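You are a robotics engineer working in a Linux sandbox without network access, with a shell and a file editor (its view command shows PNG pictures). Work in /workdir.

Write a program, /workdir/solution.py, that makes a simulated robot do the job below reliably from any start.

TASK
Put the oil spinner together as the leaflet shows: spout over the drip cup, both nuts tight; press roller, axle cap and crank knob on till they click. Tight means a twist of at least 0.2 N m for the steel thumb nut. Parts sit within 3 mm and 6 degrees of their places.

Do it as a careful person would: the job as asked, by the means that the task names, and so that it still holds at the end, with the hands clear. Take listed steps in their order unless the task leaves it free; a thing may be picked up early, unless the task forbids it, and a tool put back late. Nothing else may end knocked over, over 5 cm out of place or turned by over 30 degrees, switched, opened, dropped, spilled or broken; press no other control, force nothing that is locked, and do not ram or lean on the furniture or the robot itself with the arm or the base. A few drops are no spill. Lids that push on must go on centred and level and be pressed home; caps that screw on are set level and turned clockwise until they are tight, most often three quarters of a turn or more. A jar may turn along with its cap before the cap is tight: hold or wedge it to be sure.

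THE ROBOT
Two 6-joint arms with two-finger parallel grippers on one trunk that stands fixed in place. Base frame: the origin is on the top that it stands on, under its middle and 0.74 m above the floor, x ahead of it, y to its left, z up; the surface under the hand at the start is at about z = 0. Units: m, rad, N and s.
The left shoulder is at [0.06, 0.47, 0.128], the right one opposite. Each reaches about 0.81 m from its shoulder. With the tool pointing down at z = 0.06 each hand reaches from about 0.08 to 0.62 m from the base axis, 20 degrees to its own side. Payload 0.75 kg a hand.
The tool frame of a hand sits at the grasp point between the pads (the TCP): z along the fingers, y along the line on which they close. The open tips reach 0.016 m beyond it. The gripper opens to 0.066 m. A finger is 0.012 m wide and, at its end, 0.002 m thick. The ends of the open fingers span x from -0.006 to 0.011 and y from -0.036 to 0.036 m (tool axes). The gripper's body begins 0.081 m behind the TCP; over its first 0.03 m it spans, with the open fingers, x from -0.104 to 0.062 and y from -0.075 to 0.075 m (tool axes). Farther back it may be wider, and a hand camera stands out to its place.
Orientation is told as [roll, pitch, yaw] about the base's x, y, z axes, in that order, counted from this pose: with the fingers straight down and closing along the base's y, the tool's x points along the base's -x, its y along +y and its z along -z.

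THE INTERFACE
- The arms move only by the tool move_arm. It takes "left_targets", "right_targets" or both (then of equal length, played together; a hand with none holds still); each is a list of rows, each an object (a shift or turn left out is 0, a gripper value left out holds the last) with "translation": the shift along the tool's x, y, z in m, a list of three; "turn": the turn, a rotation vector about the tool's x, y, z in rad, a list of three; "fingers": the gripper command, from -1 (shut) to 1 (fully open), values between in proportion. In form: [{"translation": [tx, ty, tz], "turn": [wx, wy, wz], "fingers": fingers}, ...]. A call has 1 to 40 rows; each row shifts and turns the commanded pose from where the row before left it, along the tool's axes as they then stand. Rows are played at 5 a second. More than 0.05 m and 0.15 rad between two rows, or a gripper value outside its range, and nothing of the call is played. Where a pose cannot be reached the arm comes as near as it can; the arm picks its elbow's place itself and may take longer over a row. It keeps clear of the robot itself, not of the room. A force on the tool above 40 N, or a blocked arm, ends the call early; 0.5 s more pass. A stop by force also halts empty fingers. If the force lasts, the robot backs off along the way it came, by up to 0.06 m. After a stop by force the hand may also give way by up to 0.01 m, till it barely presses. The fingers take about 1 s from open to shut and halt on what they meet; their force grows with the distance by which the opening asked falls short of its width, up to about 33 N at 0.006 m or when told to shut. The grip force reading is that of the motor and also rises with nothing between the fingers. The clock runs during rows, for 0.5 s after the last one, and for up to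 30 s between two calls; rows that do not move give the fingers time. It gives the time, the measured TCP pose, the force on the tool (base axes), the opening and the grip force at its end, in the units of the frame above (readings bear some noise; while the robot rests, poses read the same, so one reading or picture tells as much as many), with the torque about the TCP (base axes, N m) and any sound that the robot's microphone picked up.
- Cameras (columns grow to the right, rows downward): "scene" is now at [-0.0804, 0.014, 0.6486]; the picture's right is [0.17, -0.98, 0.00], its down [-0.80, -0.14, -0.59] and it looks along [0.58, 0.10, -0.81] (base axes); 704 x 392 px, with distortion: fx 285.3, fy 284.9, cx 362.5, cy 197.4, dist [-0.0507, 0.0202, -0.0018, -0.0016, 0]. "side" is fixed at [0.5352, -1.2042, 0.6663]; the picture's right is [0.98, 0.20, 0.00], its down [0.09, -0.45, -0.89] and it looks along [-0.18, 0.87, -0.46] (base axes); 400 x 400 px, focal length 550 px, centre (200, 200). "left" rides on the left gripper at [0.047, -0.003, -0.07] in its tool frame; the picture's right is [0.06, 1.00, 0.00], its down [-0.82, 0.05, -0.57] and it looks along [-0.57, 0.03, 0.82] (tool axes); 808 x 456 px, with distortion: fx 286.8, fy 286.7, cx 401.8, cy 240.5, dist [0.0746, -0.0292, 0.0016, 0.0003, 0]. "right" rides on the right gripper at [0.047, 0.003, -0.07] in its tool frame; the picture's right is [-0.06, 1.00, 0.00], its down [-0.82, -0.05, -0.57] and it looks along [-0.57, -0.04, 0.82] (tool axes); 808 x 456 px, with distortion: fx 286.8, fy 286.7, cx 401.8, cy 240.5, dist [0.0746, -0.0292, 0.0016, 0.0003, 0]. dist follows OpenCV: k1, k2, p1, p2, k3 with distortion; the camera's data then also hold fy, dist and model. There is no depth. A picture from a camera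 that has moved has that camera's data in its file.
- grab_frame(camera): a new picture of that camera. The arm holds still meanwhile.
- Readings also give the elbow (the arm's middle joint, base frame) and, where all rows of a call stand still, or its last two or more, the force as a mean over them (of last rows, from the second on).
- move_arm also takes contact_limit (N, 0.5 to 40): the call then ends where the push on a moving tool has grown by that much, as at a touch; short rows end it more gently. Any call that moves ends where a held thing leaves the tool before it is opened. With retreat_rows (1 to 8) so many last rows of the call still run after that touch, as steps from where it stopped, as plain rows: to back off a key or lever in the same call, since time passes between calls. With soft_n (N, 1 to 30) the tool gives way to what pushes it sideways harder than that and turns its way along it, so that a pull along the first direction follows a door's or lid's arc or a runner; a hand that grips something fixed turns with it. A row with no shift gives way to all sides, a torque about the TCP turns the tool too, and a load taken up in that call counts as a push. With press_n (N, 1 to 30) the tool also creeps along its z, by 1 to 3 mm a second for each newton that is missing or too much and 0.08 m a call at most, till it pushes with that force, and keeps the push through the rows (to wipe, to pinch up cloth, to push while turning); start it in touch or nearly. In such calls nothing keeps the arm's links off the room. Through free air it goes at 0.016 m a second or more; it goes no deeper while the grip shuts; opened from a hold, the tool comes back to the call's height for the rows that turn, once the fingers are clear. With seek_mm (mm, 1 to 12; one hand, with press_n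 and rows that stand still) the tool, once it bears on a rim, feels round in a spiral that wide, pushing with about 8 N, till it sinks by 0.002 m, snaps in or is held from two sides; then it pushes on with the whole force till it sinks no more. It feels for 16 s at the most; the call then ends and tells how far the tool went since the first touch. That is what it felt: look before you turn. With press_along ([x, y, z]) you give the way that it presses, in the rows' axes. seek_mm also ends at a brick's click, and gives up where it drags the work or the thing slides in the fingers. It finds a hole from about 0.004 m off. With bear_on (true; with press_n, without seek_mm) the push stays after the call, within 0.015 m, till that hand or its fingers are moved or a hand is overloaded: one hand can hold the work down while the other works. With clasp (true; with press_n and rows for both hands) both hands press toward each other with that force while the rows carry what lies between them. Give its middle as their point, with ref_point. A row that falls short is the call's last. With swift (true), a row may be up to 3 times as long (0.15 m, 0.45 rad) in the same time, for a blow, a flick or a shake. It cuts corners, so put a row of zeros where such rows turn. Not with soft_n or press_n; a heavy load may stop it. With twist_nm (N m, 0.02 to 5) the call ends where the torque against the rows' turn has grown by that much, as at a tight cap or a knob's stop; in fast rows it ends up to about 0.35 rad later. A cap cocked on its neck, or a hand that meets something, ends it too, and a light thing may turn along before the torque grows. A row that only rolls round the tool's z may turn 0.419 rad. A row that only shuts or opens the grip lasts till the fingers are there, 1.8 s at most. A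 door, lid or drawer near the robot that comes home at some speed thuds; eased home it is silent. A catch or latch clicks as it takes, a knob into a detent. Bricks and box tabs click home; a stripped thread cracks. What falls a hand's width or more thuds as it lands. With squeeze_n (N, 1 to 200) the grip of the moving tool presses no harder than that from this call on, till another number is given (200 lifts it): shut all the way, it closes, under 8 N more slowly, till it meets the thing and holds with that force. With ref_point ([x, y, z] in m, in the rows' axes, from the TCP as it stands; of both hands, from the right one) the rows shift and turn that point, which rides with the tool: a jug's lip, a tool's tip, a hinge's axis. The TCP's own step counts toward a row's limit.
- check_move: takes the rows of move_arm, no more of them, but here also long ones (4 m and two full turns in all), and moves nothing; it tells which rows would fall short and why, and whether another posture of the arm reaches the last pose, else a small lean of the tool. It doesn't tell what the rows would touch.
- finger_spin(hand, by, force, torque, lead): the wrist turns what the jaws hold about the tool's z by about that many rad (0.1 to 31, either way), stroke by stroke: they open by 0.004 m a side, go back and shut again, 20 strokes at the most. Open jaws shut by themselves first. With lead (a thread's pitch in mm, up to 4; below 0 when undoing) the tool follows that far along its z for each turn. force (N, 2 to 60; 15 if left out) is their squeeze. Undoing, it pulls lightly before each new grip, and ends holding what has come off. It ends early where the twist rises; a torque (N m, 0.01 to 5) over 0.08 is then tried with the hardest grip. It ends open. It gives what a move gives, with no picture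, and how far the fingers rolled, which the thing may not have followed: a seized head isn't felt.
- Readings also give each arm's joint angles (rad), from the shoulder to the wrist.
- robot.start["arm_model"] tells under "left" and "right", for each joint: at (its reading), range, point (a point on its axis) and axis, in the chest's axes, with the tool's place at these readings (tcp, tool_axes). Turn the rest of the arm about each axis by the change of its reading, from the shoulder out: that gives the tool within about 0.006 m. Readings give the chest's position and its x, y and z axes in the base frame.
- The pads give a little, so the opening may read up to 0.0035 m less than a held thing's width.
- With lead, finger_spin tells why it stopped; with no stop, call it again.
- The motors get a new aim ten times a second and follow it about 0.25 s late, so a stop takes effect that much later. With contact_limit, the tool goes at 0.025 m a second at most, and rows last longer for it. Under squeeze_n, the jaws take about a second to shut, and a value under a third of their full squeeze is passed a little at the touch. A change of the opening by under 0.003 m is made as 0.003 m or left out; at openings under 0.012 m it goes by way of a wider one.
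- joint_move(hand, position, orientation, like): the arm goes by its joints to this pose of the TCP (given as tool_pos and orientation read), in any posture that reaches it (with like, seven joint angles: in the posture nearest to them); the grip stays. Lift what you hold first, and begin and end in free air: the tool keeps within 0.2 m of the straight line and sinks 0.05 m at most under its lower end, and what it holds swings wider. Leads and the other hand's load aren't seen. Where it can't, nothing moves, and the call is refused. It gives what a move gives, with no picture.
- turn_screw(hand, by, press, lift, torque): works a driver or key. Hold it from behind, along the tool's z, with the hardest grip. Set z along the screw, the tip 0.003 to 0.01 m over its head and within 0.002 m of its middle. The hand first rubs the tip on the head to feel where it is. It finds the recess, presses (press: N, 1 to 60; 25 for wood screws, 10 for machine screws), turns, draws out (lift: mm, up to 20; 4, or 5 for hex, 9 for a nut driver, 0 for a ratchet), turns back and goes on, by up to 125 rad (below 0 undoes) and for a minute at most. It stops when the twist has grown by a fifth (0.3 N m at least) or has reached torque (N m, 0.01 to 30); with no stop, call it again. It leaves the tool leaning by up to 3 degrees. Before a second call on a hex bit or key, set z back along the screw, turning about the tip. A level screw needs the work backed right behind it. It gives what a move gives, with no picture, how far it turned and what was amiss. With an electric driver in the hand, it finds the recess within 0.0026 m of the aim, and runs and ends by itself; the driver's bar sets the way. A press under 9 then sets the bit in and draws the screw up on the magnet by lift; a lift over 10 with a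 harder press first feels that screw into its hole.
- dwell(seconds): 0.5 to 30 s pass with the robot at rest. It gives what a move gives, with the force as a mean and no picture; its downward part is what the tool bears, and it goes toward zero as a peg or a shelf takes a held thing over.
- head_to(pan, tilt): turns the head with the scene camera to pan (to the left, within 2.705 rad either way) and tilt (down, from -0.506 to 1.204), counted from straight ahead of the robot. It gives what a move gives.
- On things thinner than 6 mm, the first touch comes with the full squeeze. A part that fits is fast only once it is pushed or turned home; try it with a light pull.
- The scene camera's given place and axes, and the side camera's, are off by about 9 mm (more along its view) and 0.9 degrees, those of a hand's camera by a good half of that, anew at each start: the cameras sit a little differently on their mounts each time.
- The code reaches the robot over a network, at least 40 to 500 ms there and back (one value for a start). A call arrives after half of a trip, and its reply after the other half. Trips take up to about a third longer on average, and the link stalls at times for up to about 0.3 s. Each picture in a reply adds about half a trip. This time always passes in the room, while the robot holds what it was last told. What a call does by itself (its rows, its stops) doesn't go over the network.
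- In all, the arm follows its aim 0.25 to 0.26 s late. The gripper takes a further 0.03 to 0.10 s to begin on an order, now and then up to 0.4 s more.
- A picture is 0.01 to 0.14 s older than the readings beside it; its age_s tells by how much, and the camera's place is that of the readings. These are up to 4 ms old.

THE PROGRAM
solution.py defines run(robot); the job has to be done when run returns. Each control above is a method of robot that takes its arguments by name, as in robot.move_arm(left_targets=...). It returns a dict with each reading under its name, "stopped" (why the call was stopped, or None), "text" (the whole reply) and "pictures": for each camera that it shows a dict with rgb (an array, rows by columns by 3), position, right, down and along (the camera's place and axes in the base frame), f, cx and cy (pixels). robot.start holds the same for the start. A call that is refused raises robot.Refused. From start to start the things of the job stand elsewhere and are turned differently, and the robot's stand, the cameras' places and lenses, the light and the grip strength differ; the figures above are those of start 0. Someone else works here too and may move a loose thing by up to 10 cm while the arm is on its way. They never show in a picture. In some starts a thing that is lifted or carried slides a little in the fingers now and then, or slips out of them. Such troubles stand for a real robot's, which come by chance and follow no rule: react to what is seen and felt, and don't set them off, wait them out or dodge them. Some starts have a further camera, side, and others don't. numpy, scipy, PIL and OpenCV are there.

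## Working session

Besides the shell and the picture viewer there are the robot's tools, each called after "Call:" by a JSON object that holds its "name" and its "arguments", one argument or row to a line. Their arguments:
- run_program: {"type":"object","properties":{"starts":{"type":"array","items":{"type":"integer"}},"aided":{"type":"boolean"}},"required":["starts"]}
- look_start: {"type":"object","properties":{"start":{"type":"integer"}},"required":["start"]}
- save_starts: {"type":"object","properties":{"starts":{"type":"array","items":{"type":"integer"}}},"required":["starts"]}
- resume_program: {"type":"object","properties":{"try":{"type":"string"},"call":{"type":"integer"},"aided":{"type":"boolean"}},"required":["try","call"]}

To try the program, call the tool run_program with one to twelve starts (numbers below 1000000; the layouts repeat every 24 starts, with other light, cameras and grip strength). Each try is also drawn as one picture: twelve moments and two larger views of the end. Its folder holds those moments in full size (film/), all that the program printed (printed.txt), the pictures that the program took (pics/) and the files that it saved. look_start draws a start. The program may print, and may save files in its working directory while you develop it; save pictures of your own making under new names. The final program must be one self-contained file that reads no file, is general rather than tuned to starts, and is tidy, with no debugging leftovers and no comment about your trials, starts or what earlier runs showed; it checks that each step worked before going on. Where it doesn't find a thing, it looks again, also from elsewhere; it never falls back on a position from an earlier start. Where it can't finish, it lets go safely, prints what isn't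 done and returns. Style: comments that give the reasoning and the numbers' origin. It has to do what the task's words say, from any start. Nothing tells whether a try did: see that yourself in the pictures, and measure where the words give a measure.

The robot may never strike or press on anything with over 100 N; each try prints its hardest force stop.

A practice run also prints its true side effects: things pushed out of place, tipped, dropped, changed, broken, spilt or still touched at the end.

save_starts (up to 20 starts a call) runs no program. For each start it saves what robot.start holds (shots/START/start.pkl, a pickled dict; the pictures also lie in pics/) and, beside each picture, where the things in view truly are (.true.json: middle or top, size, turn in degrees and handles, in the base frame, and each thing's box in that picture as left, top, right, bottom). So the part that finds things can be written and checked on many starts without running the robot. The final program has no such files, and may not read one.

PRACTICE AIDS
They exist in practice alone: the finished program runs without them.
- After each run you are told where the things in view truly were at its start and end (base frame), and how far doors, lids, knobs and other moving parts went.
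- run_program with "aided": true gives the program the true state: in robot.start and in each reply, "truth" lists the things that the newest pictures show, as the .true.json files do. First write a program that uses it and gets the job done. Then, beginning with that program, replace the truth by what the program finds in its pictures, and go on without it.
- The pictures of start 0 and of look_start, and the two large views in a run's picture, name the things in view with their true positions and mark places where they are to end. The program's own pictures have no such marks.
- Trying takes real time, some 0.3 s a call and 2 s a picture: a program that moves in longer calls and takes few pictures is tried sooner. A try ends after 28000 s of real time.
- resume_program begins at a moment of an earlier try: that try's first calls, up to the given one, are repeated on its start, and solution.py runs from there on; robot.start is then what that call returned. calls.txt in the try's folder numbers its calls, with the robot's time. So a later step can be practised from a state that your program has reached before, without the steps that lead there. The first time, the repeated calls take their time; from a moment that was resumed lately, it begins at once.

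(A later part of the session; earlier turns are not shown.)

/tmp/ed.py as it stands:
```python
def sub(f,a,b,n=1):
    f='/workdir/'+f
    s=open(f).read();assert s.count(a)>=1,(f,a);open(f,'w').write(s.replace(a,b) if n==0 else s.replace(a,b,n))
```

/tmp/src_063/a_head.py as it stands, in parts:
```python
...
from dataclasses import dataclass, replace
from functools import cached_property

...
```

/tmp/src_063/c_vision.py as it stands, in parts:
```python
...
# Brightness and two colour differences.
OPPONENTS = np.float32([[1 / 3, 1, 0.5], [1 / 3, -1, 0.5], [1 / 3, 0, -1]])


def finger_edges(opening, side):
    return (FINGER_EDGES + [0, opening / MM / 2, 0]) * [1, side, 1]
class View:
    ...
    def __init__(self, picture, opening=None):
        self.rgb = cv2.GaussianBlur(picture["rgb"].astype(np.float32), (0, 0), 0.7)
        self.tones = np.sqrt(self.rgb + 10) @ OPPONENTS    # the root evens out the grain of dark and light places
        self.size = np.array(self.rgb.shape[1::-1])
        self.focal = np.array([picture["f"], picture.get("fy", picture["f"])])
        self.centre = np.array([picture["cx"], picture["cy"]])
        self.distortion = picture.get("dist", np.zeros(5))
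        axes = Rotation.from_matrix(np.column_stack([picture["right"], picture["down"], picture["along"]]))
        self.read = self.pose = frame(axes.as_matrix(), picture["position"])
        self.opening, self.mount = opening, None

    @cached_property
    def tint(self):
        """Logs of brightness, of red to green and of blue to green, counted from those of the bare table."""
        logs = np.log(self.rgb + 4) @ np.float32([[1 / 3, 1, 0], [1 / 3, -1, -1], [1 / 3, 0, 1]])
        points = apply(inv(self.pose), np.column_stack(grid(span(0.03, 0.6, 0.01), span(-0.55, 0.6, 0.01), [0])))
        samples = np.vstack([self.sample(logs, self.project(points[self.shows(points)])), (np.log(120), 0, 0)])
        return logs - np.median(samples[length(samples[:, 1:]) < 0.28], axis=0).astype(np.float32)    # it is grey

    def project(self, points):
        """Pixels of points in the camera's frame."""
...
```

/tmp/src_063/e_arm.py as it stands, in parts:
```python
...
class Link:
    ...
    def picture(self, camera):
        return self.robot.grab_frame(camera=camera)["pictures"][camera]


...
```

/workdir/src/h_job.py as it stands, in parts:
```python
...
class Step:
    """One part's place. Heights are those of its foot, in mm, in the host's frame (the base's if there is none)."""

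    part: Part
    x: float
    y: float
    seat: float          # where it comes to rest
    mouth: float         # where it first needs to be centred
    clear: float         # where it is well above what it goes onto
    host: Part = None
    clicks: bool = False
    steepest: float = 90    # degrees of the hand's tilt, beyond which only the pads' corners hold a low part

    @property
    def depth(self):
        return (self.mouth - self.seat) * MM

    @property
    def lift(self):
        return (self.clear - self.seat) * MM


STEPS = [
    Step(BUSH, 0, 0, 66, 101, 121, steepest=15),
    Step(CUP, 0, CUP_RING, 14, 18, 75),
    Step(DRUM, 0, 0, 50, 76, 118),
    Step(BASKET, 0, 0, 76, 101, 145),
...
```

```bash
cd /workdir; for s in 82 84 85 87 88 91 93; do echo "== $s: $(ls runs/063_start$s/pics | tr '\n' ' ') printed: $(cat runs/063_start$s/printed.txt | head -3)"; done; python - <<'EOF'
from PIL import Image
ims=[Image.open(f'/workdir/runs/063_start{s}/film.png') for s in (81,86)]
print(ims[0].size)
EOF
```

```text
== 82: 000_left.json 000_left.png 000_right.json 000_right.png 000_scene.json 000_scene.png 000_side.json 000_side.png 007_scene.json 007_scene.png 009_left.json 009_left.png 012_left.json 012_left.png 014_left.json 014_left.png 016_right.json 016_right.png 019_right.json 019_right.png 021_right.json 021_right.png 024_left.json 024_left.png 027_left.json 027_left.png 029_left.json 029_left.png 032_left.json 032_left.png 034_left.json 034_left.png 037_left.json 037_left.png 039_left.json 039_left.png 042_left.json 042_left.png 046_right.json 046_right.png 049_right.json 049_right.png 051_right.json 051_right.png 054_right.json 054_right.png 056_right.json 056_right.png 059_right.json 059_right.png 061_right.json 061_right.png 064_right.json 064_right.png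 066_right.json 066_right.png 069_right.json 069_right.png 071_right.json 071_right.png 074_right.json 074_right.png 078_left.json 078_left.png 080_left.json 080_left.png 082_left.json 082_left.png 085_left.json 085_left.png  printed: 
== 84: 000_left.json 000_left.png 000_right.json 000_right.png 000_scene.json 000_scene.png 000_side.json 000_side.png 007_scene.json 007_scene.png 009_left.json 009_left.png 011_left.json 011_left.png 014_left.json 014_left.png 016_right.json 016_right.png 018_right.json 018_right.png 021_right.json 021_right.png 023_left.json 023_left.png 026_left.json 026_left.png 028_left.json 028_left.png 031_left.json 031_left.png 034_left.json 034_left.png 036_left.json 036_left.png 039_left.json 039_left.png 041_left.json 041_left.png 045_right.json 045_right.png 048_right.json 048_right.png 050_right.json 050_right.png 053_right.json 053_right.png 056_right.json 056_right.png 058_right.json 058_right.png 061_right.json 061_right.png 063_right.json 063_right.png 066_right.json 066_right.png 068_right.json 068_right.png 071_right.json 071_right.png 073_right.json 073_right.png 077_left.json 077_left.png 080_left.json 080_left.png 082_left.json 082_left.png 084_left.json 084_left.png  printed: 
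== 85: 000_left.json 000_left.png 000_right.json 000_right.png 000_scene.json 000_scene.png 000_side.json 000_side.png 007_scene.json 007_scene.png 009_left.json 009_left.png 011_left.json 011_left.png 014_left.json 014_left.png 016_right.json 016_right.png 018_right.json 018_right.png 021_right.json 021_right.png 023_left.json 023_left.png 026_left.json 026_left.png 028_left.json 028_left.png 031_left.json 031_left.png 034_left.json 034_left.png 037_left.json 037_left.png 039_left.json 039_left.png 042_left.json 042_left.png 046_right.json 046_right.png 049_right.json 049_right.png 051_right.json 051_right.png 054_right.json 054_right.png 056_right.json 056_right.png 059_right.json 059_right.png 061_right.json 061_right.png 064_right.json 064_right.png 066_right.json 066_right.png 069_right.json 069_right.png 071_right.json 071_right.png 074_right.json 074_right.png 078_left.json 078_left.png 080_left.json 080_left.png 082_left.json 082_left.png 085_left.json 085_left.png  printed: 
== 87: 000_left.json 000_left.png 000_right.json 000_right.png 000_scene.json 000_scene.png 000_side.json 000_side.png 007_scene.json 007_scene.png 009_left.json 009_left.png 012_left.json 012_left.png 014_left.json 014_left.png 016_right.json 016_right.png 019_right.json 019_right.png 021_right.json 021_right.png 024_left.json 024_left.png 027_left.json 027_left.png 029_left.json 029_left.png 032_left.json 032_left.png 034_left.json 034_left.png 037_left.json 037_left.png 039_left.json 039_left.png 042_left.json 042_left.png 046_right.json 046_right.png 049_right.json 049_right.png 051_right.json 051_right.png 054_right.json 054_right.png 056_right.json 056_right.png 059_right.json 059_right.png 061_right.json 061_right.png 064_right.json 064_right.png 066_right.json 066_right.png 069_right.json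 069_right.png 071_right.json 071_right.png 074_right.json 074_right.png 078_left.json 078_left.png 080_left.json 080_left.png 082_left.json 082_left.png 085_left.json 085_left.png  printed: 
== 88: 000_left.json 000_left.png 000_right.json 000_right.png 000_scene.json 000_scene.png 000_side.json 000_side.png 007_scene.json 007_scene.png 009_left.json 009_left.png 012_left.json 012_left.png 014_left.json 014_left.png 016_right.json 016_right.png 019_right.json 019_right.png 021_right.json 021_right.png 024_left.json 024_left.png 027_left.json 027_left.png 029_left.json 029_left.png 032_left.json 032_left.png 035_left.json 035_left.png 037_left.json 037_left.png 040_left.json 040_left.png 042_left.json 042_left.png 046_right.json 046_right.png 049_right.json 049_right.png 051_right.json 051_right.png 054_right.json 054_right.png 057_right.json 057_right.png 060_right.json 060_right.png 063_right.json 063_right.png 065_right.json 065_right.png 068_right.json 068_right.png 070_right.json 070_right.png 073_right.json 073_right.png 075_right.json 075_right.png 079_left.json 079_left.png 082_left.json 082_left.png 084_left.json 084_left.png 086_left.json 086_left.png  printed: 
== 91: 000_left.json 000_left.png 000_right.json 000_right.png 000_scene.json 000_scene.png 000_side.json 000_side.png 007_scene.json 007_scene.png 009_left.json 009_left.png 012_left.json 012_left.png 014_left.json 014_left.png 016_right.json 016_right.png 019_right.json 019_right.png 021_right.json 021_right.png 024_left.json 024_left.png 027_left.json 027_left.png 029_left.json 029_left.png 032_left.json 032_left.png 035_left.json 035_left.png 037_left.json 037_left.png 040_left.json 040_left.png 042_left.json 042_left.png 046_right.json 046_right.png 049_right.json 049_right.png 051_right.json 051_right.png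 054_right.json 054_right.png 056_right.json 056_right.png 059_right.json 059_right.png 061_right.json 061_right.png 064_right.json 064_right.png 066_right.json 066_right.png 069_right.json 069_right.png 071_right.json 071_right.png 074_right.json 074_right.png 078_left.json 078_left.png 080_left.json 080_left.png 082_left.json 082_left.png 085_left.json 085_left.png  printed: 
== 93: 000_left.json 000_left.png 000_right.json 000_right.png 000_scene.json 000_scene.png 000_side.json 000_side.png 007_scene.json 007_scene.png 009_left.json 009_left.png 012_left.json 012_left.png 014_left.json 014_left.png 017_right.json 017_right.png 019_right.json 019_right.png 022_right.json 022_right.png 024_left.json 024_left.png 027_left.json 027_left.png 029_left.json 029_left.png 032_left.json 032_left.png 035_left.json 035_left.png 037_left.json 037_left.png 041_left.json 041_left.png 043_left.json 043_left.png 048_right.json 048_right.png 051_right.json 051_right.png 053_right.json 053_right.png 056_right.json 056_right.png 059_right.json 059_right.png 062_right.json 062_right.png 064_right.json 064_right.png 067_right.json 067_right.png 069_right.json 069_right.png 072_right.json 072_right.png 074_right.json 074_right.png 077_right.json 077_right.png 081_left.json 081_left.png 083_left.json 083_left.png 085_left.json 085_left.png 088_left.json 088_left.png  printed: 
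(1280, 1000)
```

View /workdir/runs/063_start86/film.png

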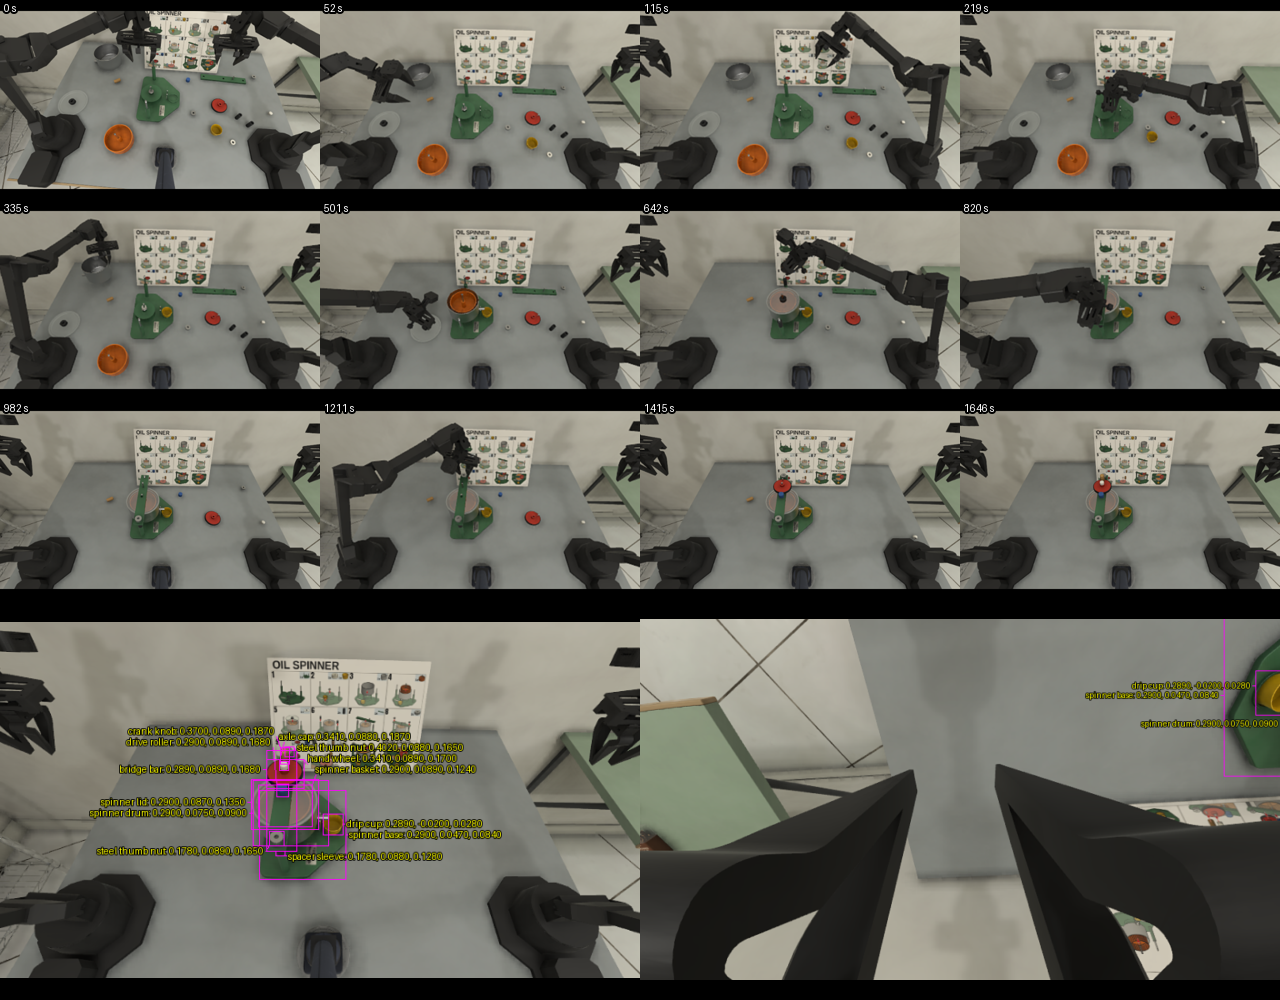

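```bash
cd /workdir; for s in 81 82 83 84 85 86 87 88 89 91 92 93; do d=runs/063_start$s/pics; echo $s $(for f in $(ls $d/*.png | sed -n '5p;34p;35p;36p;37p;38p'); do echo -n "$(basename $f .png)@$(stat -c %y $f | cut -c12-19) "; done); done; echo; for s in 69 70 71 72; do d=runs/057_start$s/pics; echo $s $(for f in $(ls $d/*.png | sed -n '5p;34p;35p;36p;37p;38p'); do echo -n "$(basename $f .png)@$(stat -c %y $f | cut -c12-19) "; done); done; uptime; cat /sys/fs/cgroup/memory.events 2>/dev/null; ps aux --sort=-rss | head -5 | cut -c1-150
```

```text
81 007_scene@00:00:00 084_left@00:00:00 087_left@00:00:00 090_left@00:00:00 092_left@00:00:00 094_left@00:00:00
82 007_scene@00:00:00 082_left@00:00:00 085_left@00:00:00
83 007_scene@00:00:00 083_left@00:00:00 085_left@00:00:00 088_left@00:00:00 090_left@00:00:00 093_left@00:00:00
84 007_scene@00:00:00 082_left@00:00:00 084_left@00:00:00
85 007_scene@00:00:00 082_left@00:00:00 085_left@00:00:00
86 007_scene@00:00:00 084_left@00:00:00 086_left@00:00:00 091_right@00:00:00 093_right@00:00:00 095_right@00:00:00
87 007_scene@00:00:00 082_left@00:00:00 085_left@00:00:00
88 007_scene@00:00:00 084_left@00:00:00 086_left@00:00:00
89 008_scene@00:00:00 087_left@00:00:00 089_left@00:00:00 093_left@00:00:00 095_left@00:00:00 098_left@00:00:00
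91 007_scene@00:00:00 082_left@00:00:00 085_left@00:00:00
92 007_scene@00:00:00 083_left@00:00:00 086_left@00:00:00 090_right@00:00:00 092_right@00:00:00 096_left@00:00:00
93 007_scene@00:00:00 085_left@00:00:00 088_left@00:00:00

69 007_scene@00:00:00 083_left@00:00:00 086_left@00:00:00 090_right@00:00:00 092_right@00:00:00 096_left@00:00:00
70 007_scene@00:00:00 083_left@00:00:00 085_left@00:00:00 089_right@00:00:00 091_right@00:00:00 094_right@00:00:00
71 007_scene@00:00:00 082_left@00:00:00 085_left@00:00:00 088_left@00:00:00 092_right@00:00:00 096_left@00:00:00
72 007_scene@00:00:00 082_left@00:00:00 085_left@00:00:00 089_right@00:00:00 091_right@00:00:00 094_right@00:00:00
 18:04:09 up 20:36,  0 users,  load average: 0.59, 0.40, 2.29
USER       PID %CPU %MEM    VSZ   RSS TTY      STAT START   TIME COMMAND
root         1  0.4  0.3  66024 14336 ?        S<Ll Dec24   5:14 /process_api --firecracker-init --addr 0.0.0.0:2024 --max-ws-buffer-size 32768 --bloc
agent    11415  0.0  0.1   7112  4216 ?        R    18:04   0:00 ps aux --sort=-rss
agent      444  0.0  0.0   6032  3520 ?        Ss   Dec24   0:02 bash /dev/fd/3
```

```bash
cd /workdir; for r in 057 063; do for d in runs/${r}_start*; do echo $d birth $(stat -c %w $d | cut -c12-19) picsdir $(stat -c %y $d/pics | cut -c12-19) lastpic $(stat -c %z $(ls $d/pics/*.png | tail -1) | cut -c12-19) pic34 $(stat -c %z $(ls $d/pics/*.png | sed -n 34p) | cut -c12-19) pic37 $(f=$(ls $d/pics/*.png | sed -n 37p); [ -n "$f" ] && stat -c %z $f | cut -c12-19); done; done
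```

```text
runs/057_start69 birth 15:26:29 picsdir 16:06:04 lastpic 16:06:04 pic34 15:30:18 pic37 15:31:03
runs/057_start70 birth 15:27:11 picsdir 16:04:42 lastpic 16:04:42 pic34 15:30:48 pic37 15:31:30
runs/057_start71 birth 15:27:13 picsdir 16:05:28 lastpic 16:05:28 pic34 15:30:44 pic37 15:31:29
runs/057_start72 birth 15:26:23 picsdir 16:02:16 lastpic 16:02:16 pic34 15:30:06 pic37 15:30:55
runs/057_start73 birth 15:28:02 picsdir 16:04:05 lastpic 16:04:05 pic34 15:31:47 pic37 15:32:20
runs/057_start74 birth 15:27:09 picsdir 16:09:40 lastpic 16:09:40 pic34 15:31:01 pic37 15:31:39
runs/057_start75 birth 15:27:58 picsdir 16:00:07 lastpic 16:00:07 pic34 15:31:40 pic37 15:32:14
runs/057_start76 birth 15:27:57 picsdir 16:00:16 lastpic 16:00:16 pic34 15:31:34 pic37 15:32:08
runs/057_start77 birth 15:26:27 picsdir 15:52:25 lastpic 15:52:25 pic34 15:30:24 pic37 15:31:08
runs/057_start78 birth 15:26:26 picsdir 16:02:42 lastpic 16:02:42 pic34 15:29:54 pic37 15:30:38
runs/057_start79 birth 15:28:02 picsdir 16:22:51 lastpic 16:12:42 pic34 15:31:33 pic37 15:32:10
runs/057_start80 birth 15:27:14 picsdir 15:59:50 lastpic 15:59:50 pic34 15:30:36 pic37 15:31:21
runs/063_start81 birth 17:16:49 picsdir 18:01:13 lastpic 18:01:13 pic34 17:29:32 pic37 17:30:25
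runs/063_start82 birth 17:16:01 picsdir 17:18:35 lastpic 17:18:35 pic34 17:18:31 pic37
runs/063_start83 birth 17:16:45 picsdir 17:53:19 lastpic 17:53:19 pic34 17:29:03 pic37 17:30:00
runs/063_start84 birth 17:16:28 picsdir 17:19:08 lastpic 17:19:08 pic34 17:19:05 pic37
runs/063_start85 birth 17:16:00 picsdir 17:18:32 lastpic 17:18:32 pic34 17:18:28 pic37
runs/063_start86 birth 17:16:48 picsdir 17:58:03 lastpic 17:58:03 pic34 17:29:30 pic37 17:30:25
runs/063_start87 birth 17:15:58 picsdir 17:18:36 lastpic 17:18:36 pic34 17:18:32 pic37
runs/063_start88 birth 17:15:59 picsdir 17:18:34 lastpic 17:18:34 pic34 17:18:30 pic37
runs/063_start89 birth 17:16:23 picsdir 17:55:49 lastpic 17:55:49 pic34 17:19:13 pic37 17:29:46
runs/063_start91 birth 17:16:21 picsdir 17:19:03 lastpic 17:19:03 pic34 17:18:59 pic37
runs/063_start92 birth 17:16:52 picsdir 17:52:15 lastpic 17:52:15 pic34 17:29:27 pic37 17:30:19
runs/063_start93 birth 17:16:20 picsdir 17:19:21 lastpic 17:19:20 pic34 17:19:10 pic37
```

```bash
cd /workdir; grep -n "functools\|\.rgb" src/*.py; cat > /tmp/e1.py <<'EOF'
import sys; sys.path.insert(0,'/tmp')
from ed import sub
sub('src/a_head.py','from functools import cached_property','from functools import cached_property, lru_cache')
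sub('src/c_vision.py','''        self.rgb = cv2.GaussianBlur(picture["rgb"].astype(np.float32), (0, 0), 0.7)
        self.tones = np.sqrt(self.rgb + 10) @ OPPONENTS    # the root evens out the grain of dark and light places
        self.size = np.array(self.rgb.shape[1::-1])
''','''        self.raw = picture["rgb"]
        self.size = np.array(self.raw.shape[1::-1])
''')
sub('src/c_vision.py','''    @cached_property
    def tint(self):''','''    @property
    def rgb(self):
        return cv2.GaussianBlur(self.raw.astype(np.float32), (0, 0), 0.7)

    @property
    @lru_cache(KEPT_IMAGES)
    def tones(self):
        """Brightness and colour differences of the roots, which even out the grain of dark and light places."""
        return np.sqrt(self.rgb + 10) @ OPPONENTS

    @property
    @lru_cache(KEPT_IMAGES)
    def tint(self):''')
sub('src/c_vision.py','''[1 / 3, 0, -1]])

''','''[1 / 3, 0, -1]])
KEPT_IMAGES = 6    # of each derived kind, at 4 MB apiece; a fit works on five views at most

''')
EOF
python /tmp/e1.py; python /tmp/mem.py; sed -n 1,12p src/c_vision.py | tail -5
```

```text
src/a_head.py:14:from functools import cached_property
src/c_vision.py:21:        self.rgb = cv2.GaussianBlur(picture["rgb"].astype(np.float32), (0, 0), 0.7)
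src/c_vision.py:22:        self.tones = np.sqrt(self.rgb + 10) @ OPPONENTS    # the root evens out the grain of dark and light places
src/c_vision.py:23:        self.size = np.array(self.rgb.shape[1::-1])
src/c_vision.py:34:        logs = np.log(self.rgb + 4) @ np.float32([[1 / 3, 1, 0], [1 / 3, -1, -1], [1 / 3, 0, 1]])
import peak 93 now 93 0.9
setup peak 98 now 98 0.9
views peak 127 now 125 1.4
float32 float32 float32
spot peak 284 now 245 15.7
13 [0.87 0.85 0.77 0.76 0.71 0.7  0.7  0.67 0.67 0.66 0.57 0.56 0.5 ]
freed peak 284 now 245 15.7
hunt peak 284 now 245 35.5
hunt peak 284 now 255 51.2

# Brightness and two colour differences.
OPPONENTS = np.float32([[1 / 3, 1, 0.5], [1 / 3, -1, 0.5], [1 / 3, 0, -1]])
KEPT_IMAGES = 6    # of each derived kind, at 4 MB apiece; a fit works on five views at most
```

Call:
{"name": "run_program", "arguments": {
  "starts": [94,95,106,108,109,111,112,114,115,117]
}}

```text
start 94: the program ran to its end; ended at 1109 s after 629 calls; force stops 0; side effects: none; picture: runs/064_start94/film.png
truly, at the start (base frame, m): spinner base middle [0.337, 0.012, 0.084], turned -179.0 degrees; drip cup middle [0.355, 0.198, 0.014], turned 40.0 degrees; bearing bush middle [0.284, -0.437, 0.005], turned -62.0 degrees; spinner drum middle [0.513, 0.324, 0.04], turned -167.0 degrees; spinner basket middle [0.244, 0.265, 0.048], turned -91.0 degrees; spinner lid middle [0.245, 0.446, 0.011], turned -68.0 degrees; spacer sleeve middle [0.271, -0.224, 0.02], turned 98.0 degrees; spacer sleeve middle [0.351, -0.408, 0.02], turned -11.0 degrees; bridge bar middle [0.485, -0.25, 0.021], turned -92.0 degrees; hand wheel middle [0.096, -0.194, 0.013], turned 74.0 degrees; steel thumb nut middle [0.4, -0.253, 0.007], turned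 27.0 degrees; steel thumb nut middle [0.231, -0.243, 0.007], turned -90.0 degrees; drive roller middle [0.304, -0.271, 0.009], turned -132.0 degrees; axle cap middle [0.295, -0.167, 0.007], turned -12.0 degrees; crank knob middle [0.48, 0.505, 0.009], turned 14.0 degrees; oil spinner leaflet middle [0.634, -0.01, 0.133], turned -90.0 degrees
truly, at the end (base frame, m): spinner base middle [0.337, 0.01, 0.084], turned -180.0 degrees; drip cup middle [0.338, 0.077, 0.028], turned -5.0 degrees; bearing bush middle [0.337, -0.032, 0.071], turned -17.0 degrees; spinner drum middle [0.338, -0.019, 0.09], turned -179.0 degrees; spinner basket middle [0.338, -0.032, 0.124], turned -106.0 degrees; spinner lid middle [0.339, -0.032, 0.135], turned 142.0 degrees; spacer sleeve middle [0.449, -0.031, 0.128], turned 83.0 degrees; spacer sleeve middle [0.226, -0.031, 0.128], turned 34.0 degrees; bridge bar middle [0.338, -0.032, 0.168], turned 180.0 degrees; hand wheel middle [0.287, -0.031, 0.17], turned 179.0 degrees; steel thumb nut middle [0.45, -0.031, 0.165], turned -19.0 degrees; steel thumb nut middle [0.226, -0.032, 0.165], turned 68.0 degrees; drive roller middle [0.338, -0.032, 0.168], turned -177.0 degrees; axle cap middle [0.287, -0.032, 0.187], turned -27.0 degrees; crank knob middle [0.258, -0.031, 0.187], turned 174.0 degrees
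Trouble: the bearing bush is no longer where it was.
The oil spinner is put together.

start 95: the program ran to its end; ended at 1367 s after 651 calls; force stops 0; side effects: none; picture: runs/064_start95/film.png
truly, at the start (base frame, m): spinner base middle [0.342, -0.005, 0.084], turned -179.0 degrees; drip cup middle [0.387, -0.422, 0.014], turned -94.0 degrees; bearing bush middle [0.435, -0.527, 0.005], turned 13.0 degrees; spinner drum middle [0.507, 0.199, 0.04], turned 1.0 degrees; spinner basket middle [0.345, 0.183, 0.048], turned -89.0 degrees; spinner lid middle [0.231, 0.385, 0.011], turned 135.0 degrees; spacer sleeve middle [0.189, -0.223, 0.02], turned -173.0 degrees; spacer sleeve middle [0.256, -0.415, 0.02], turned 174.0 degrees; bridge bar middle [0.472, -0.257, 0.021], turned -87.0 degrees; hand wheel middle [0.352, -0.244, 0.013], turned -4.0 degrees; steel thumb nut middle [0.234, -0.518, 0.007], turned -133.0 degrees; steel thumb nut middle [0.248, -0.275, 0.007], turned -110.0 degrees; drive roller middle [0.203, -0.14, 0.009], turned 164.0 degrees; axle cap middle [0.133, -0.326, 0.007], turned -152.0 degrees; crank knob middle [0.429, 0.323, 0.009], turned -174.0 degrees; oil spinner leaflet middle [0.634, -0.11, 0.133], turned -90.0 degrees
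truly, at the end (base frame, m): spinner base middle [0.343, -0.009, 0.084], turned 180.0 degrees; drip cup middle [0.343, 0.057, 0.028], turned -19.0 degrees; bearing bush middle [0.343, -0.049, 0.071], turned 60.0 degrees; spinner drum middle [0.343, -0.038, 0.09], turned 179.0 degrees; spinner basket middle [0.343, -0.05, 0.124], turned -103.0 degrees; spinner lid middle [0.344, -0.05, 0.135], turned 148.0 degrees; spacer sleeve middle [0.455, -0.051, 0.128], turned 176.0 degrees; spacer sleeve middle [0.231, -0.049, 0.128], turned -141.0 degrees; bridge bar middle [0.342, -0.05, 0.168], turned 179.0 degrees; hand wheel middle [0.291, -0.05, 0.17], turned -179.0 degrees; steel thumb nut middle [0.231, -0.049, 0.165], turned 89.0 degrees; steel thumb nut middle [0.455, -0.051, 0.165], turned 39.0 degrees; drive roller middle [0.343, -0.05, 0.168], turned 75.0 degrees; axle cap middle [0.291, -0.05, 0.187], turned 179.0 degrees; crank knob middle [0.262, -0.051, 0.187], turned -179.0 degrees
Trouble: stopped in row 14 (left hand): the held thing left the tool; the commanded pose is now the measured one.
The oil spinner is put together.

start 106: the program ran to its end; ended at 1409 s after 839 calls; force stops 0; side effects: none; picture: runs/064_start106/film.png
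truly, at the start (base frame, m): spinner base middle [0.382, -0.018, 0.084], turned 2.0 degrees; drip cup middle [0.093, -0.211, 0.014], turned 156.0 degrees; bearing bush middle [0.606, -0.294, 0.005], turned 151.0 degrees; spinner drum middle [0.482, 0.321, 0.04], turned -172.0 degrees; spinner basket middle [0.281, 0.261, 0.048], turned 141.0 degrees; spinner lid middle [0.272, 0.487, 0.011], turned 49.0 degrees; spacer sleeve middle [0.502, -0.34, 0.02], turned 131.0 degrees; spacer sleeve middle [0.154, -0.146, 0.02], turned -170.0 degrees; bridge bar middle [0.532, -0.4, 0.021], turned -175.0 degrees; hand wheel middle [0.395, -0.243, 0.013], turned -9.0 degrees; steel thumb nut middle [0.314, -0.34, 0.007], turned -126.0 degrees; steel thumb nut middle [0.248, -0.472, 0.007], turned -95.0 degrees; drive roller middle [0.205, -0.194, 0.009], turned 7.0 degrees; axle cap middle [0.215, -0.129, 0.007], turned -28.0 degrees; crank knob middle [0.607, 0.421, 0.009], turned -127.0 degrees; oil spinner leaflet middle [0.634, -0.01, 0.133], turned -90.0 degrees
truly, at the end (base frame, m): spinner base middle [0.382, -0.015, 0.084], turned 2.0 degrees; drip cup middle [0.385, -0.082, 0.028], turned 171.0 degrees; bearing bush middle [0.381, 0.026, 0.071], turned 152.0 degrees; spinner drum middle [0.382, 0.012, 0.09], turned 2.0 degrees; spinner basket middle [0.38, 0.025, 0.124], turned 128.0 degrees; spinner lid middle [0.381, 0.026, 0.135], turned -10.0 degrees; spacer sleeve middle [0.493, 0.03, 0.128], turned 57.0 degrees; spacer sleeve middle [0.269, 0.021, 0.128], turned 176.0 degrees; bridge bar middle [0.381, 0.025, 0.168], turned 2.0 degrees; hand wheel middle [0.432, 0.028, 0.17], turned 7.0 degrees; steel thumb nut middle [0.269, 0.021, 0.165], turned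 102.0 degrees; steel thumb nut middle [0.492, 0.03, 0.165], turned 79.0 degrees; drive roller middle [0.38, 0.025, 0.168], turned -22.0 degrees; axle cap middle [0.433, 0.027, 0.187], turned -28.0 degrees; crank knob middle [0.461, 0.031, 0.187], turned 167.0 degrees
Trouble: the thumb nut is no longer where it was.
Trouble: the crank knob does not click.
The oil spinner is put together.

start 108: the program ran to its end; ended at 895 s after 528 calls; force stops 0; side effects: none; picture: runs/064_start108/film.png
truly, at the start (base frame, m): spinner base middle [0.327, -0.021, 0.084], turned -90.0 degrees; drip cup middle [0.228, -0.493, 0.014], turned 154.0 degrees; bearing bush middle [0.292, -0.344, 0.005], turned -85.0 degrees; spinner drum middle [0.495, 0.265, 0.04], turned -176.0 degrees; spinner basket middle [0.29, 0.243, 0.048], turned -86.0 degrees; spinner lid middle [0.293, 0.417, 0.011], turned 78.0 degrees; spacer sleeve middle [0.298, -0.264, 0.02], turned -100.0 degrees; spacer sleeve middle [0.197, -0.278, 0.02], turned -42.0 degrees; bridge bar middle [0.479, -0.279, 0.021], turned -95.0 degrees; hand wheel middle [0.052, -0.278, 0.013], turned -98.0 degrees; steel thumb nut middle [0.152, -0.012, 0.007], turned 45.0 degrees; steel thumb nut middle [0.401, -0.249, 0.007], turned 103.0 degrees; drive roller middle [0.412, -0.349, 0.009], turned 20.0 degrees; axle cap middle [0.291, -0.193, 0.007], turned -166.0 degrees; crank knob middle [0.468, 0.057, 0.009], turned -80.0 degrees; oil spinner leaflet middle [0.623, -0.076, 0.133], turned -89.0 degrees
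truly, at the end (base frame, m): spinner base middle [0.327, -0.02, 0.084], turned -90.0 degrees; drip cup middle [0.261, -0.02, 0.028], turned 154.0 degrees; bearing bush middle [0.368, -0.02, 0.071], turned -56.0 degrees; spinner drum middle [0.356, -0.021, 0.09], turned -90.0 degrees; spinner basket middle [0.368, -0.021, 0.124], turned -101.0 degrees; spinner lid middle [0.369, -0.02, 0.135], turned 17.0 degrees; spacer sleeve middle [0.368, 0.092, 0.128], turned -176.0 degrees; spacer sleeve middle [0.368, -0.132, 0.128], turned -73.0 degrees; bridge bar middle [0.368, -0.02, 0.168], turned -90.0 degrees; hand wheel middle [0.367, -0.072, 0.17], turned -89.0 degrees; steel thumb nut middle [0.368, 0.092, 0.165], turned -142.0 degrees; steel thumb nut middle [0.368, -0.132, 0.165], turned -87.0 degrees; drive roller middle [0.368, -0.021, 0.168], turned 96.0 degrees; axle cap middle [0.367, -0.072, 0.187], turned 149.0 degrees; crank knob middle [0.368, -0.101, 0.187], turned -105.0 degrees
The oil spinner is put together.

start 109: the program ran to its end; ended at 1272 s after 618 calls; force stops 0; side effects: none; picture: runs/064_start109/film.png
truly, at the start (base frame, m): spinner base middle [0.375, 0.056, 0.084], turned -84.0 degrees; drip cup middle [0.108, -0.184, 0.014], turned -5.0 degrees; bearing bush middle [0.208, -0.086, 0.005], turned -130.0 degrees; spinner drum middle [0.564, 0.333, 0.04], turned 112.0 degrees; spinner basket middle [0.326, 0.278, 0.048], turned -89.0 degrees; spinner lid middle [0.266, 0.452, 0.011], turned 92.0 degrees; spacer sleeve middle [0.273, -0.226, 0.02], turned -68.0 degrees; spacer sleeve middle [0.259, -0.141, 0.02], turned 33.0 degrees; bridge bar middle [0.411, -0.24, 0.021], turned -89.0 degrees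; hand wheel middle [0.298, -0.421, 0.013], turned -166.0 degrees; steel thumb nut middle [0.164, -0.276, 0.007], turned -135.0 degrees; steel thumb nut middle [0.594, -0.299, 0.007], turned 87.0 degrees; drive roller middle [0.098, -0.313, 0.009], turned -16.0 degrees; axle cap middle [0.48, -0.412, 0.007], turned 6.0 degrees; crank knob middle [0.386, 0.463, 0.009], turned -135.0 degrees; oil spinner leaflet middle [0.619, -0.032, 0.133], turned -92.0 degrees
truly, at the end (base frame, m): spinner base middle [0.375, 0.056, 0.084], turned -83.0 degrees; drip cup middle [0.308, 0.047, 0.028], turned -55.0 degrees; bearing bush middle [0.416, 0.06, 0.071], turned -106.0 degrees; spinner drum middle [0.404, 0.059, 0.09], turned -83.0 degrees; spinner basket middle [0.415, 0.06, 0.124], turned -111.0 degrees; spinner lid middle [0.416, 0.061, 0.135], turned 55.0 degrees; spacer sleeve middle [0.428, -0.051, 0.128], turned -44.0 degrees; spacer sleeve middle [0.402, 0.172, 0.128], turned 70.0 degrees; bridge bar middle [0.415, 0.061, 0.168], turned -83.0 degrees; hand wheel middle [0.42, 0.011, 0.17], turned -83.0 degrees; steel thumb nut middle [0.402, 0.172, 0.165], turned 53.0 degrees; steel thumb nut middle [0.429, -0.051, 0.165], turned 126.0 degrees; drive roller middle [0.415, 0.06, 0.168], turned -23.0 degrees; axle cap middle [0.421, 0.01, 0.187], turned 24.0 degrees; crank knob middle [0.424, -0.018, 0.187], turned 96.0 degrees
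Trouble: the thumb nut is no longer where it was.
The oil spinner is put together.

start 111: the program ran to its end; ended at 969 s after 535 calls; force stops 0; side effects: none; picture: runs/064_start111/film.png
truly, at the start (base frame, m): spinner base middle [0.261, 0.026, 0.084], turned -123.0 degrees; drip cup middle [0.076, -0.27, 0.014], turned -172.0 degrees; bearing bush middle [0.229, -0.189, 0.005], turned 43.0 degrees; spinner drum middle [0.471, 0.323, 0.04], turned -165.0 degrees; spinner basket middle [0.296, 0.269, 0.048], turned -90.0 degrees; spinner lid middle [0.375, 0.535, 0.011], turned 155.0 degrees; spacer sleeve middle [0.255, -0.24, 0.02], turned 85.0 degrees; spacer sleeve middle [0.501, -0.328, 0.02], turned 66.0 degrees; bridge bar middle [0.497, -0.14, 0.021], turned -91.0 degrees; hand wheel middle [0.373, -0.218, 0.013], turned 77.0 degrees; steel thumb nut middle [0.522, -0.441, 0.007], turned -146.0 degrees; steel thumb nut middle [0.291, -0.328, 0.007], turned -26.0 degrees; drive roller middle [0.356, -0.356, 0.009], turned 92.0 degrees; axle cap middle [0.206, -0.283, 0.007], turned -70.0 degrees; crank knob middle [0.15, 0.317, 0.009], turned 112.0 degrees; oil spinner leaflet middle [0.634, -0.01, 0.133], turned -90.0 degrees
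truly, at the end (base frame, m): spinner base middle [0.261, 0.027, 0.084], turned -122.0 degrees; drip cup middle [0.204, 0.062, 0.028], turned -112.0 degrees; spinner drum middle [0.286, 0.011, 0.09], turned -122.0 degrees; spinner basket middle [0.295, 0.005, 0.124], turned -109.0 degrees; spinner lid middle [0.296, 0.005, 0.135], turned 76.0 degrees; spacer sleeve middle [0.355, 0.1, 0.128], turned 173.0 degrees; spacer sleeve middle [0.236, -0.09, 0.128], turned 108.0 degrees; bridge bar middle [0.295, 0.005, 0.168], turned -122.0 degrees; hand wheel middle [0.268, -0.039, 0.17], turned -123.0 degrees; steel thumb nut middle [0.236, -0.09, 0.165], turned 38.0 degrees; steel thumb nut middle [0.355, 0.1, 0.165], turned 124.0 degrees; drive roller middle [0.295, 0.005, 0.168], turned 134.0 degrees; axle cap middle [0.268, -0.039, 0.187], turned -42.0 degrees; crank knob middle [0.253, -0.063, 0.187], turned 72.0 degrees
Trouble: the thumb nut is no longer where it was.
The oil spinner is put together.

start 112: the program ran to its end; ended at 968 s after 523 calls; force stops 0; side effects: none; picture: runs/064_start112/film.png
truly, at the start (base frame, m): spinner base middle [0.284, 0.05, 0.084], turned -90.0 degrees; drip cup middle [0.29, -0.442, 0.014], turned -78.0 degrees; bearing bush middle [0.137, -0.004, 0.005], turned -153.0 degrees; spinner drum middle [0.495, 0.319, 0.04], turned 3.0 degrees; spinner basket middle [0.059, 0.155, 0.048], turned 106.0 degrees; spinner lid middle [0.261, 0.45, 0.011], turned 123.0 degrees; spacer sleeve middle [0.056, -0.168, 0.02], turned -139.0 degrees; spacer sleeve middle [0.25, -0.311, 0.02], turned 114.0 degrees; bridge bar middle [0.432, -0.255, 0.021], turned -87.0 degrees; hand wheel middle [0.335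, -0.149, 0.013], turned 88.0 degrees; steel thumb nut middle [0.135, -0.085, 0.007], turned 165.0 degrees; steel thumb nut middle [0.238, -0.244, 0.007], turned 76.0 degrees; drive roller middle [0.358, -0.318, 0.009], turned -60.0 degrees; axle cap middle [0.141, -0.265, 0.007], turned -119.0 degrees; crank knob middle [0.427, 0.506, 0.009], turned -6.0 degrees; oil spinner leaflet middle [0.584, -0.01, 0.133], turned -90.0 degrees
truly, at the end (base frame, m): spinner base middle [0.284, 0.05, 0.084], turned -91.0 degrees; drip cup middle [0.217, 0.051, 0.028], turned -78.0 degrees; bearing bush middle [0.325, 0.049, 0.071], turned 178.0 degrees; spinner drum middle [0.313, 0.049, 0.09], turned -90.0 degrees; spinner basket middle [0.325, 0.049, 0.124], turned 135.0 degrees; spinner lid middle [0.326, 0.05, 0.135], turned 93.0 degrees; spacer sleeve middle [0.326, 0.161, 0.128], turned -49.0 degrees; spacer sleeve middle [0.324, -0.062, 0.128], turned 100.0 degrees; bridge bar middle [0.325, 0.05, 0.168], turned -91.0 degrees; hand wheel middle [0.324, -0.001, 0.17], turned -88.0 degrees; steel thumb nut middle [0.326, 0.161, 0.165], turned 24.0 degrees; steel thumb nut middle [0.324, -0.063, 0.165], turned -137.0 degrees; drive roller middle [0.325, 0.049, 0.168], turned -16.0 degrees; axle cap middle [0.324, -0.002, 0.187], turned -135.0 degrees; crank knob middle [0.325, -0.03, 0.187], turned 91.0 degrees
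The oil spinner is put together.

start 114: the program ran to its end; ended at 1471 s after 719 calls; force stops 0; side effects: none; picture: runs/064_start114/film.png
truly, at the start (base frame, m): spinner base middle [0.284, 0.05, 0.084], turned -90.0 degrees; drip cup middle [0.389, -0.44, 0.014], turned -60.0 degrees; bearing bush middle [0.268, -0.334, 0.005], turned 95.0 degrees; spinner drum middle [0.484, 0.417, 0.04], turned -177.0 degrees; spinner basket middle [0.2, 0.293, 0.048], turned 178.0 degrees; spinner lid middle [0.295, 0.445, 0.011], turned -90.0 degrees; spacer sleeve middle [0.228, -0.149, 0.02], turned 89.0 degrees; spacer sleeve middle [0.102, -0.17, 0.02], turned -145.0 degrees; bridge bar middle [0.472, -0.335, 0.021], turned 173.0 degrees; hand wheel middle [0.31, -0.172, 0.013], turned -162.0 degrees; steel thumb nut middle [0.003, -0.111, 0.007], turned 0.0 degrees; steel thumb nut middle [0.015, -0.308, 0.007], turned -170.0 degrees; drive roller middle [0.428, -0.028, 0.009], turned -93.0 degrees; axle cap middle [0.134, -0.349, 0.007], turned 44.0 degrees; crank knob middle [0.107, 0.362, 0.009], turned 66.0 degrees; oil spinner leaflet middle [0.555, 0.023, 0.133], turned -90.0 degrees
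truly, at the end (base frame, m): spinner base middle [0.285, 0.05, 0.084], turned -90.0 degrees; drip cup middle [0.217, 0.05, 0.028], turned -60.0 degrees; spinner drum middle [0.313, 0.049, 0.09], turned -91.0 degrees; spinner basket middle [0.325, 0.05, 0.124], turned 162.0 degrees; spinner lid middle [0.325, 0.05, 0.135], turned -119.0 degrees; spacer sleeve middle [0.326, 0.162, 0.128], turned 104.0 degrees; spacer sleeve middle [0.325, -0.061, 0.128], turned 169.0 degrees; bridge bar middle [0.326, 0.051, 0.168], turned -91.0 degrees; hand wheel middle [0.325, -0.001, 0.17], turned -93.0 degrees; steel thumb nut middle [0.326, 0.162, 0.165], turned -90.0 degrees; steel thumb nut middle [0.325, -0.062, 0.165], turned -89.0 degrees; drive roller middle [0.325, 0.05, 0.168], turned -140.0 degrees; axle cap middle [0.325, -0.001, 0.187], turned -166.0 degrees; crank knob middle [0.323, -0.03, 0.187], turned -61.0 degrees
Trouble: stopped in row 6 (left hand): the held thing left the tool; the commanded pose is now the measured one.
The oil spinner is put together.

start 115: the program ran to its end; ended at 1470 s after 715 calls; force stops 0; side effects: none; picture: runs/064_start115/film.png
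truly, at the start (base frame, m): spinner base middle [0.388, 0.061, 0.084], turned -85.0 degrees; drip cup middle [0.4, -0.344, 0.014], turned 146.0 degrees; bearing bush middle [0.379, -0.255, 0.005], turned 105.0 degrees; spinner drum middle [0.543, 0.367, 0.04], turned -94.0 degrees; spinner basket middle [0.29, 0.275, 0.048], turned -90.0 degrees; spinner lid middle [0.242, 0.45, 0.011], turned 146.0 degrees; spacer sleeve middle [0.316, -0.465, 0.02], turned 25.0 degrees; spacer sleeve middle [0.302, -0.172, 0.02], turned 125.0 degrees; bridge bar middle [0.485, -0.25, 0.021], turned -92.0 degrees; hand wheel middle [0.393, -0.161, 0.013], turned 73.0 degrees; steel thumb nut middle [0.6, -0.253, 0.007], turned 179.0 degrees; steel thumb nut middle [0.205, -0.188, 0.007], turned -149.0 degrees; drive roller middle [0.224, -0.318, 0.009], turned 41.0 degrees; axle cap middle [0.252, -0.46, 0.007], turned 106.0 degrees; crank knob middle [0.377, 0.398, 0.009], turned -92.0 degrees; oil spinner leaflet middle [0.634, -0.01, 0.133], turned -90.0 degrees
truly, at the end (base frame, m): spinner base middle [0.389, 0.06, 0.084], turned -86.0 degrees; drip cup middle [0.322, 0.055, 0.028], turned 148.0 degrees; bearing bush middle [0.43, 0.062, 0.071], turned -85.0 degrees; spinner drum middle [0.417, 0.061, 0.09], turned -86.0 degrees; spinner basket middle [0.429, 0.063, 0.124], turned -100.0 degrees; spinner lid middle [0.43, 0.063, 0.135], turned -149.0 degrees; spacer sleeve middle [0.438, -0.049, 0.128], turned 59.0 degrees; spacer sleeve middle [0.421, 0.175, 0.128], turned 156.0 degrees; bridge bar middle [0.43, 0.063, 0.168], turned -86.0 degrees; hand wheel middle [0.434, 0.012, 0.17], turned -87.0 degrees; steel thumb nut middle [0.438, -0.049, 0.165], turned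 -156.0 degrees; steel thumb nut middle [0.421, 0.174, 0.165], turned 38.0 degrees; drive roller middle [0.429, 0.063, 0.168], turned 61.0 degrees; axle cap middle [0.434, 0.012, 0.187], turned -115.0 degrees; crank knob middle [0.435, -0.017, 0.187], turned 96.0 degrees
Trouble: the drip cup is no longer where it was.
The oil spinner is put together.

start 117: the program ran to its end; ended at 1219 s after 642 calls; force stops 0; side effects: none; picture: runs/064_start117/film.png
truly, at the start (base frame, m): spinner base middle [0.293, 0.064, 0.084], turned 9.0 degrees; drip cup middle [0.267, -0.258, 0.014], turned 107.0 degrees; bearing bush middle [0.184, -0.318, 0.005], turned 107.0 degrees; spinner drum middle [0.43, 0.301, 0.04], turned 7.0 degrees; spinner basket middle [0.231, 0.318, 0.048], turned 126.0 degrees; spinner lid middle [0.351, 0.497, 0.011], turned 177.0 degrees; spacer sleeve middle [0.195, -0.433, 0.02], turned -91.0 degrees; spacer sleeve middle [0.116, -0.132, 0.02], turned -106.0 degrees; bridge bar middle [0.557, -0.348, 0.021], turned 24.0 degrees; hand wheel middle [0.381, -0.138, 0.013], turned -50.0 degrees; steel thumb nut middle [0.362, -0.497, 0.007], turned 147.0 degrees; steel thumb nut middle [0.26, -0.137, 0.007], turned 111.0 degrees; drive roller middle [0.164, -0.135, 0.009], turned 115.0 degrees; axle cap middle [0.25, -0.189, 0.007], turned -133.0 degrees; crank knob middle [0.561, 0.423, 0.009], turned 43.0 degrees; oil spinner leaflet middle [0.571, -0.023, 0.133], turned -91.0 degrees
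truly, at the end (base frame, m): spinner base middle [0.293, 0.065, 0.084], turned 9.0 degrees; drip cup middle [0.303, -0.001, 0.028], turned 160.0 degrees; bearing bush middle [0.287, 0.105, 0.071], turned -33.0 degrees; spinner drum middle [0.288, 0.093, 0.09], turned 9.0 degrees; spinner basket middle [0.286, 0.106, 0.124], turned 106.0 degrees; spinner lid middle [0.287, 0.105, 0.135], turned 125.0 degrees; spacer sleeve middle [0.397, 0.122, 0.128], turned 172.0 degrees; spacer sleeve middle [0.176, 0.088, 0.128], turned -97.0 degrees; bridge bar middle [0.287, 0.106, 0.168], turned 9.0 degrees; hand wheel middle [0.338, 0.113, 0.17], turned 7.0 degrees; steel thumb nut middle [0.397, 0.122, 0.165], turned -40.0 degrees; steel thumb nut middle [0.176, 0.088, 0.165], turned -103.0 degrees; drive roller middle [0.286, 0.106, 0.168], turned -160.0 degrees; axle cap middle [0.338, 0.114, 0.187], turned 56.0 degrees; crank knob middle [0.367, 0.117, 0.187], turned -3.0 degrees
The oil spinner is put together.
```

```bash
cd /workdir && pkill -f mon.sh; cmp solution.py /tmp/solution_064.py && echo identical; python3 -m py_compile solution.py && echo compiles; wc -l solution.py; ls -d runs/064_start*
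```

```text
identical
compiles
2592 solution.py
runs/064_start106
runs/064_start108
runs/064_start109
runs/064_start111
runs/064_start112
runs/064_start114
runs/064_start115
runs/064_start117
runs/064_start94
runs/064_start95
```

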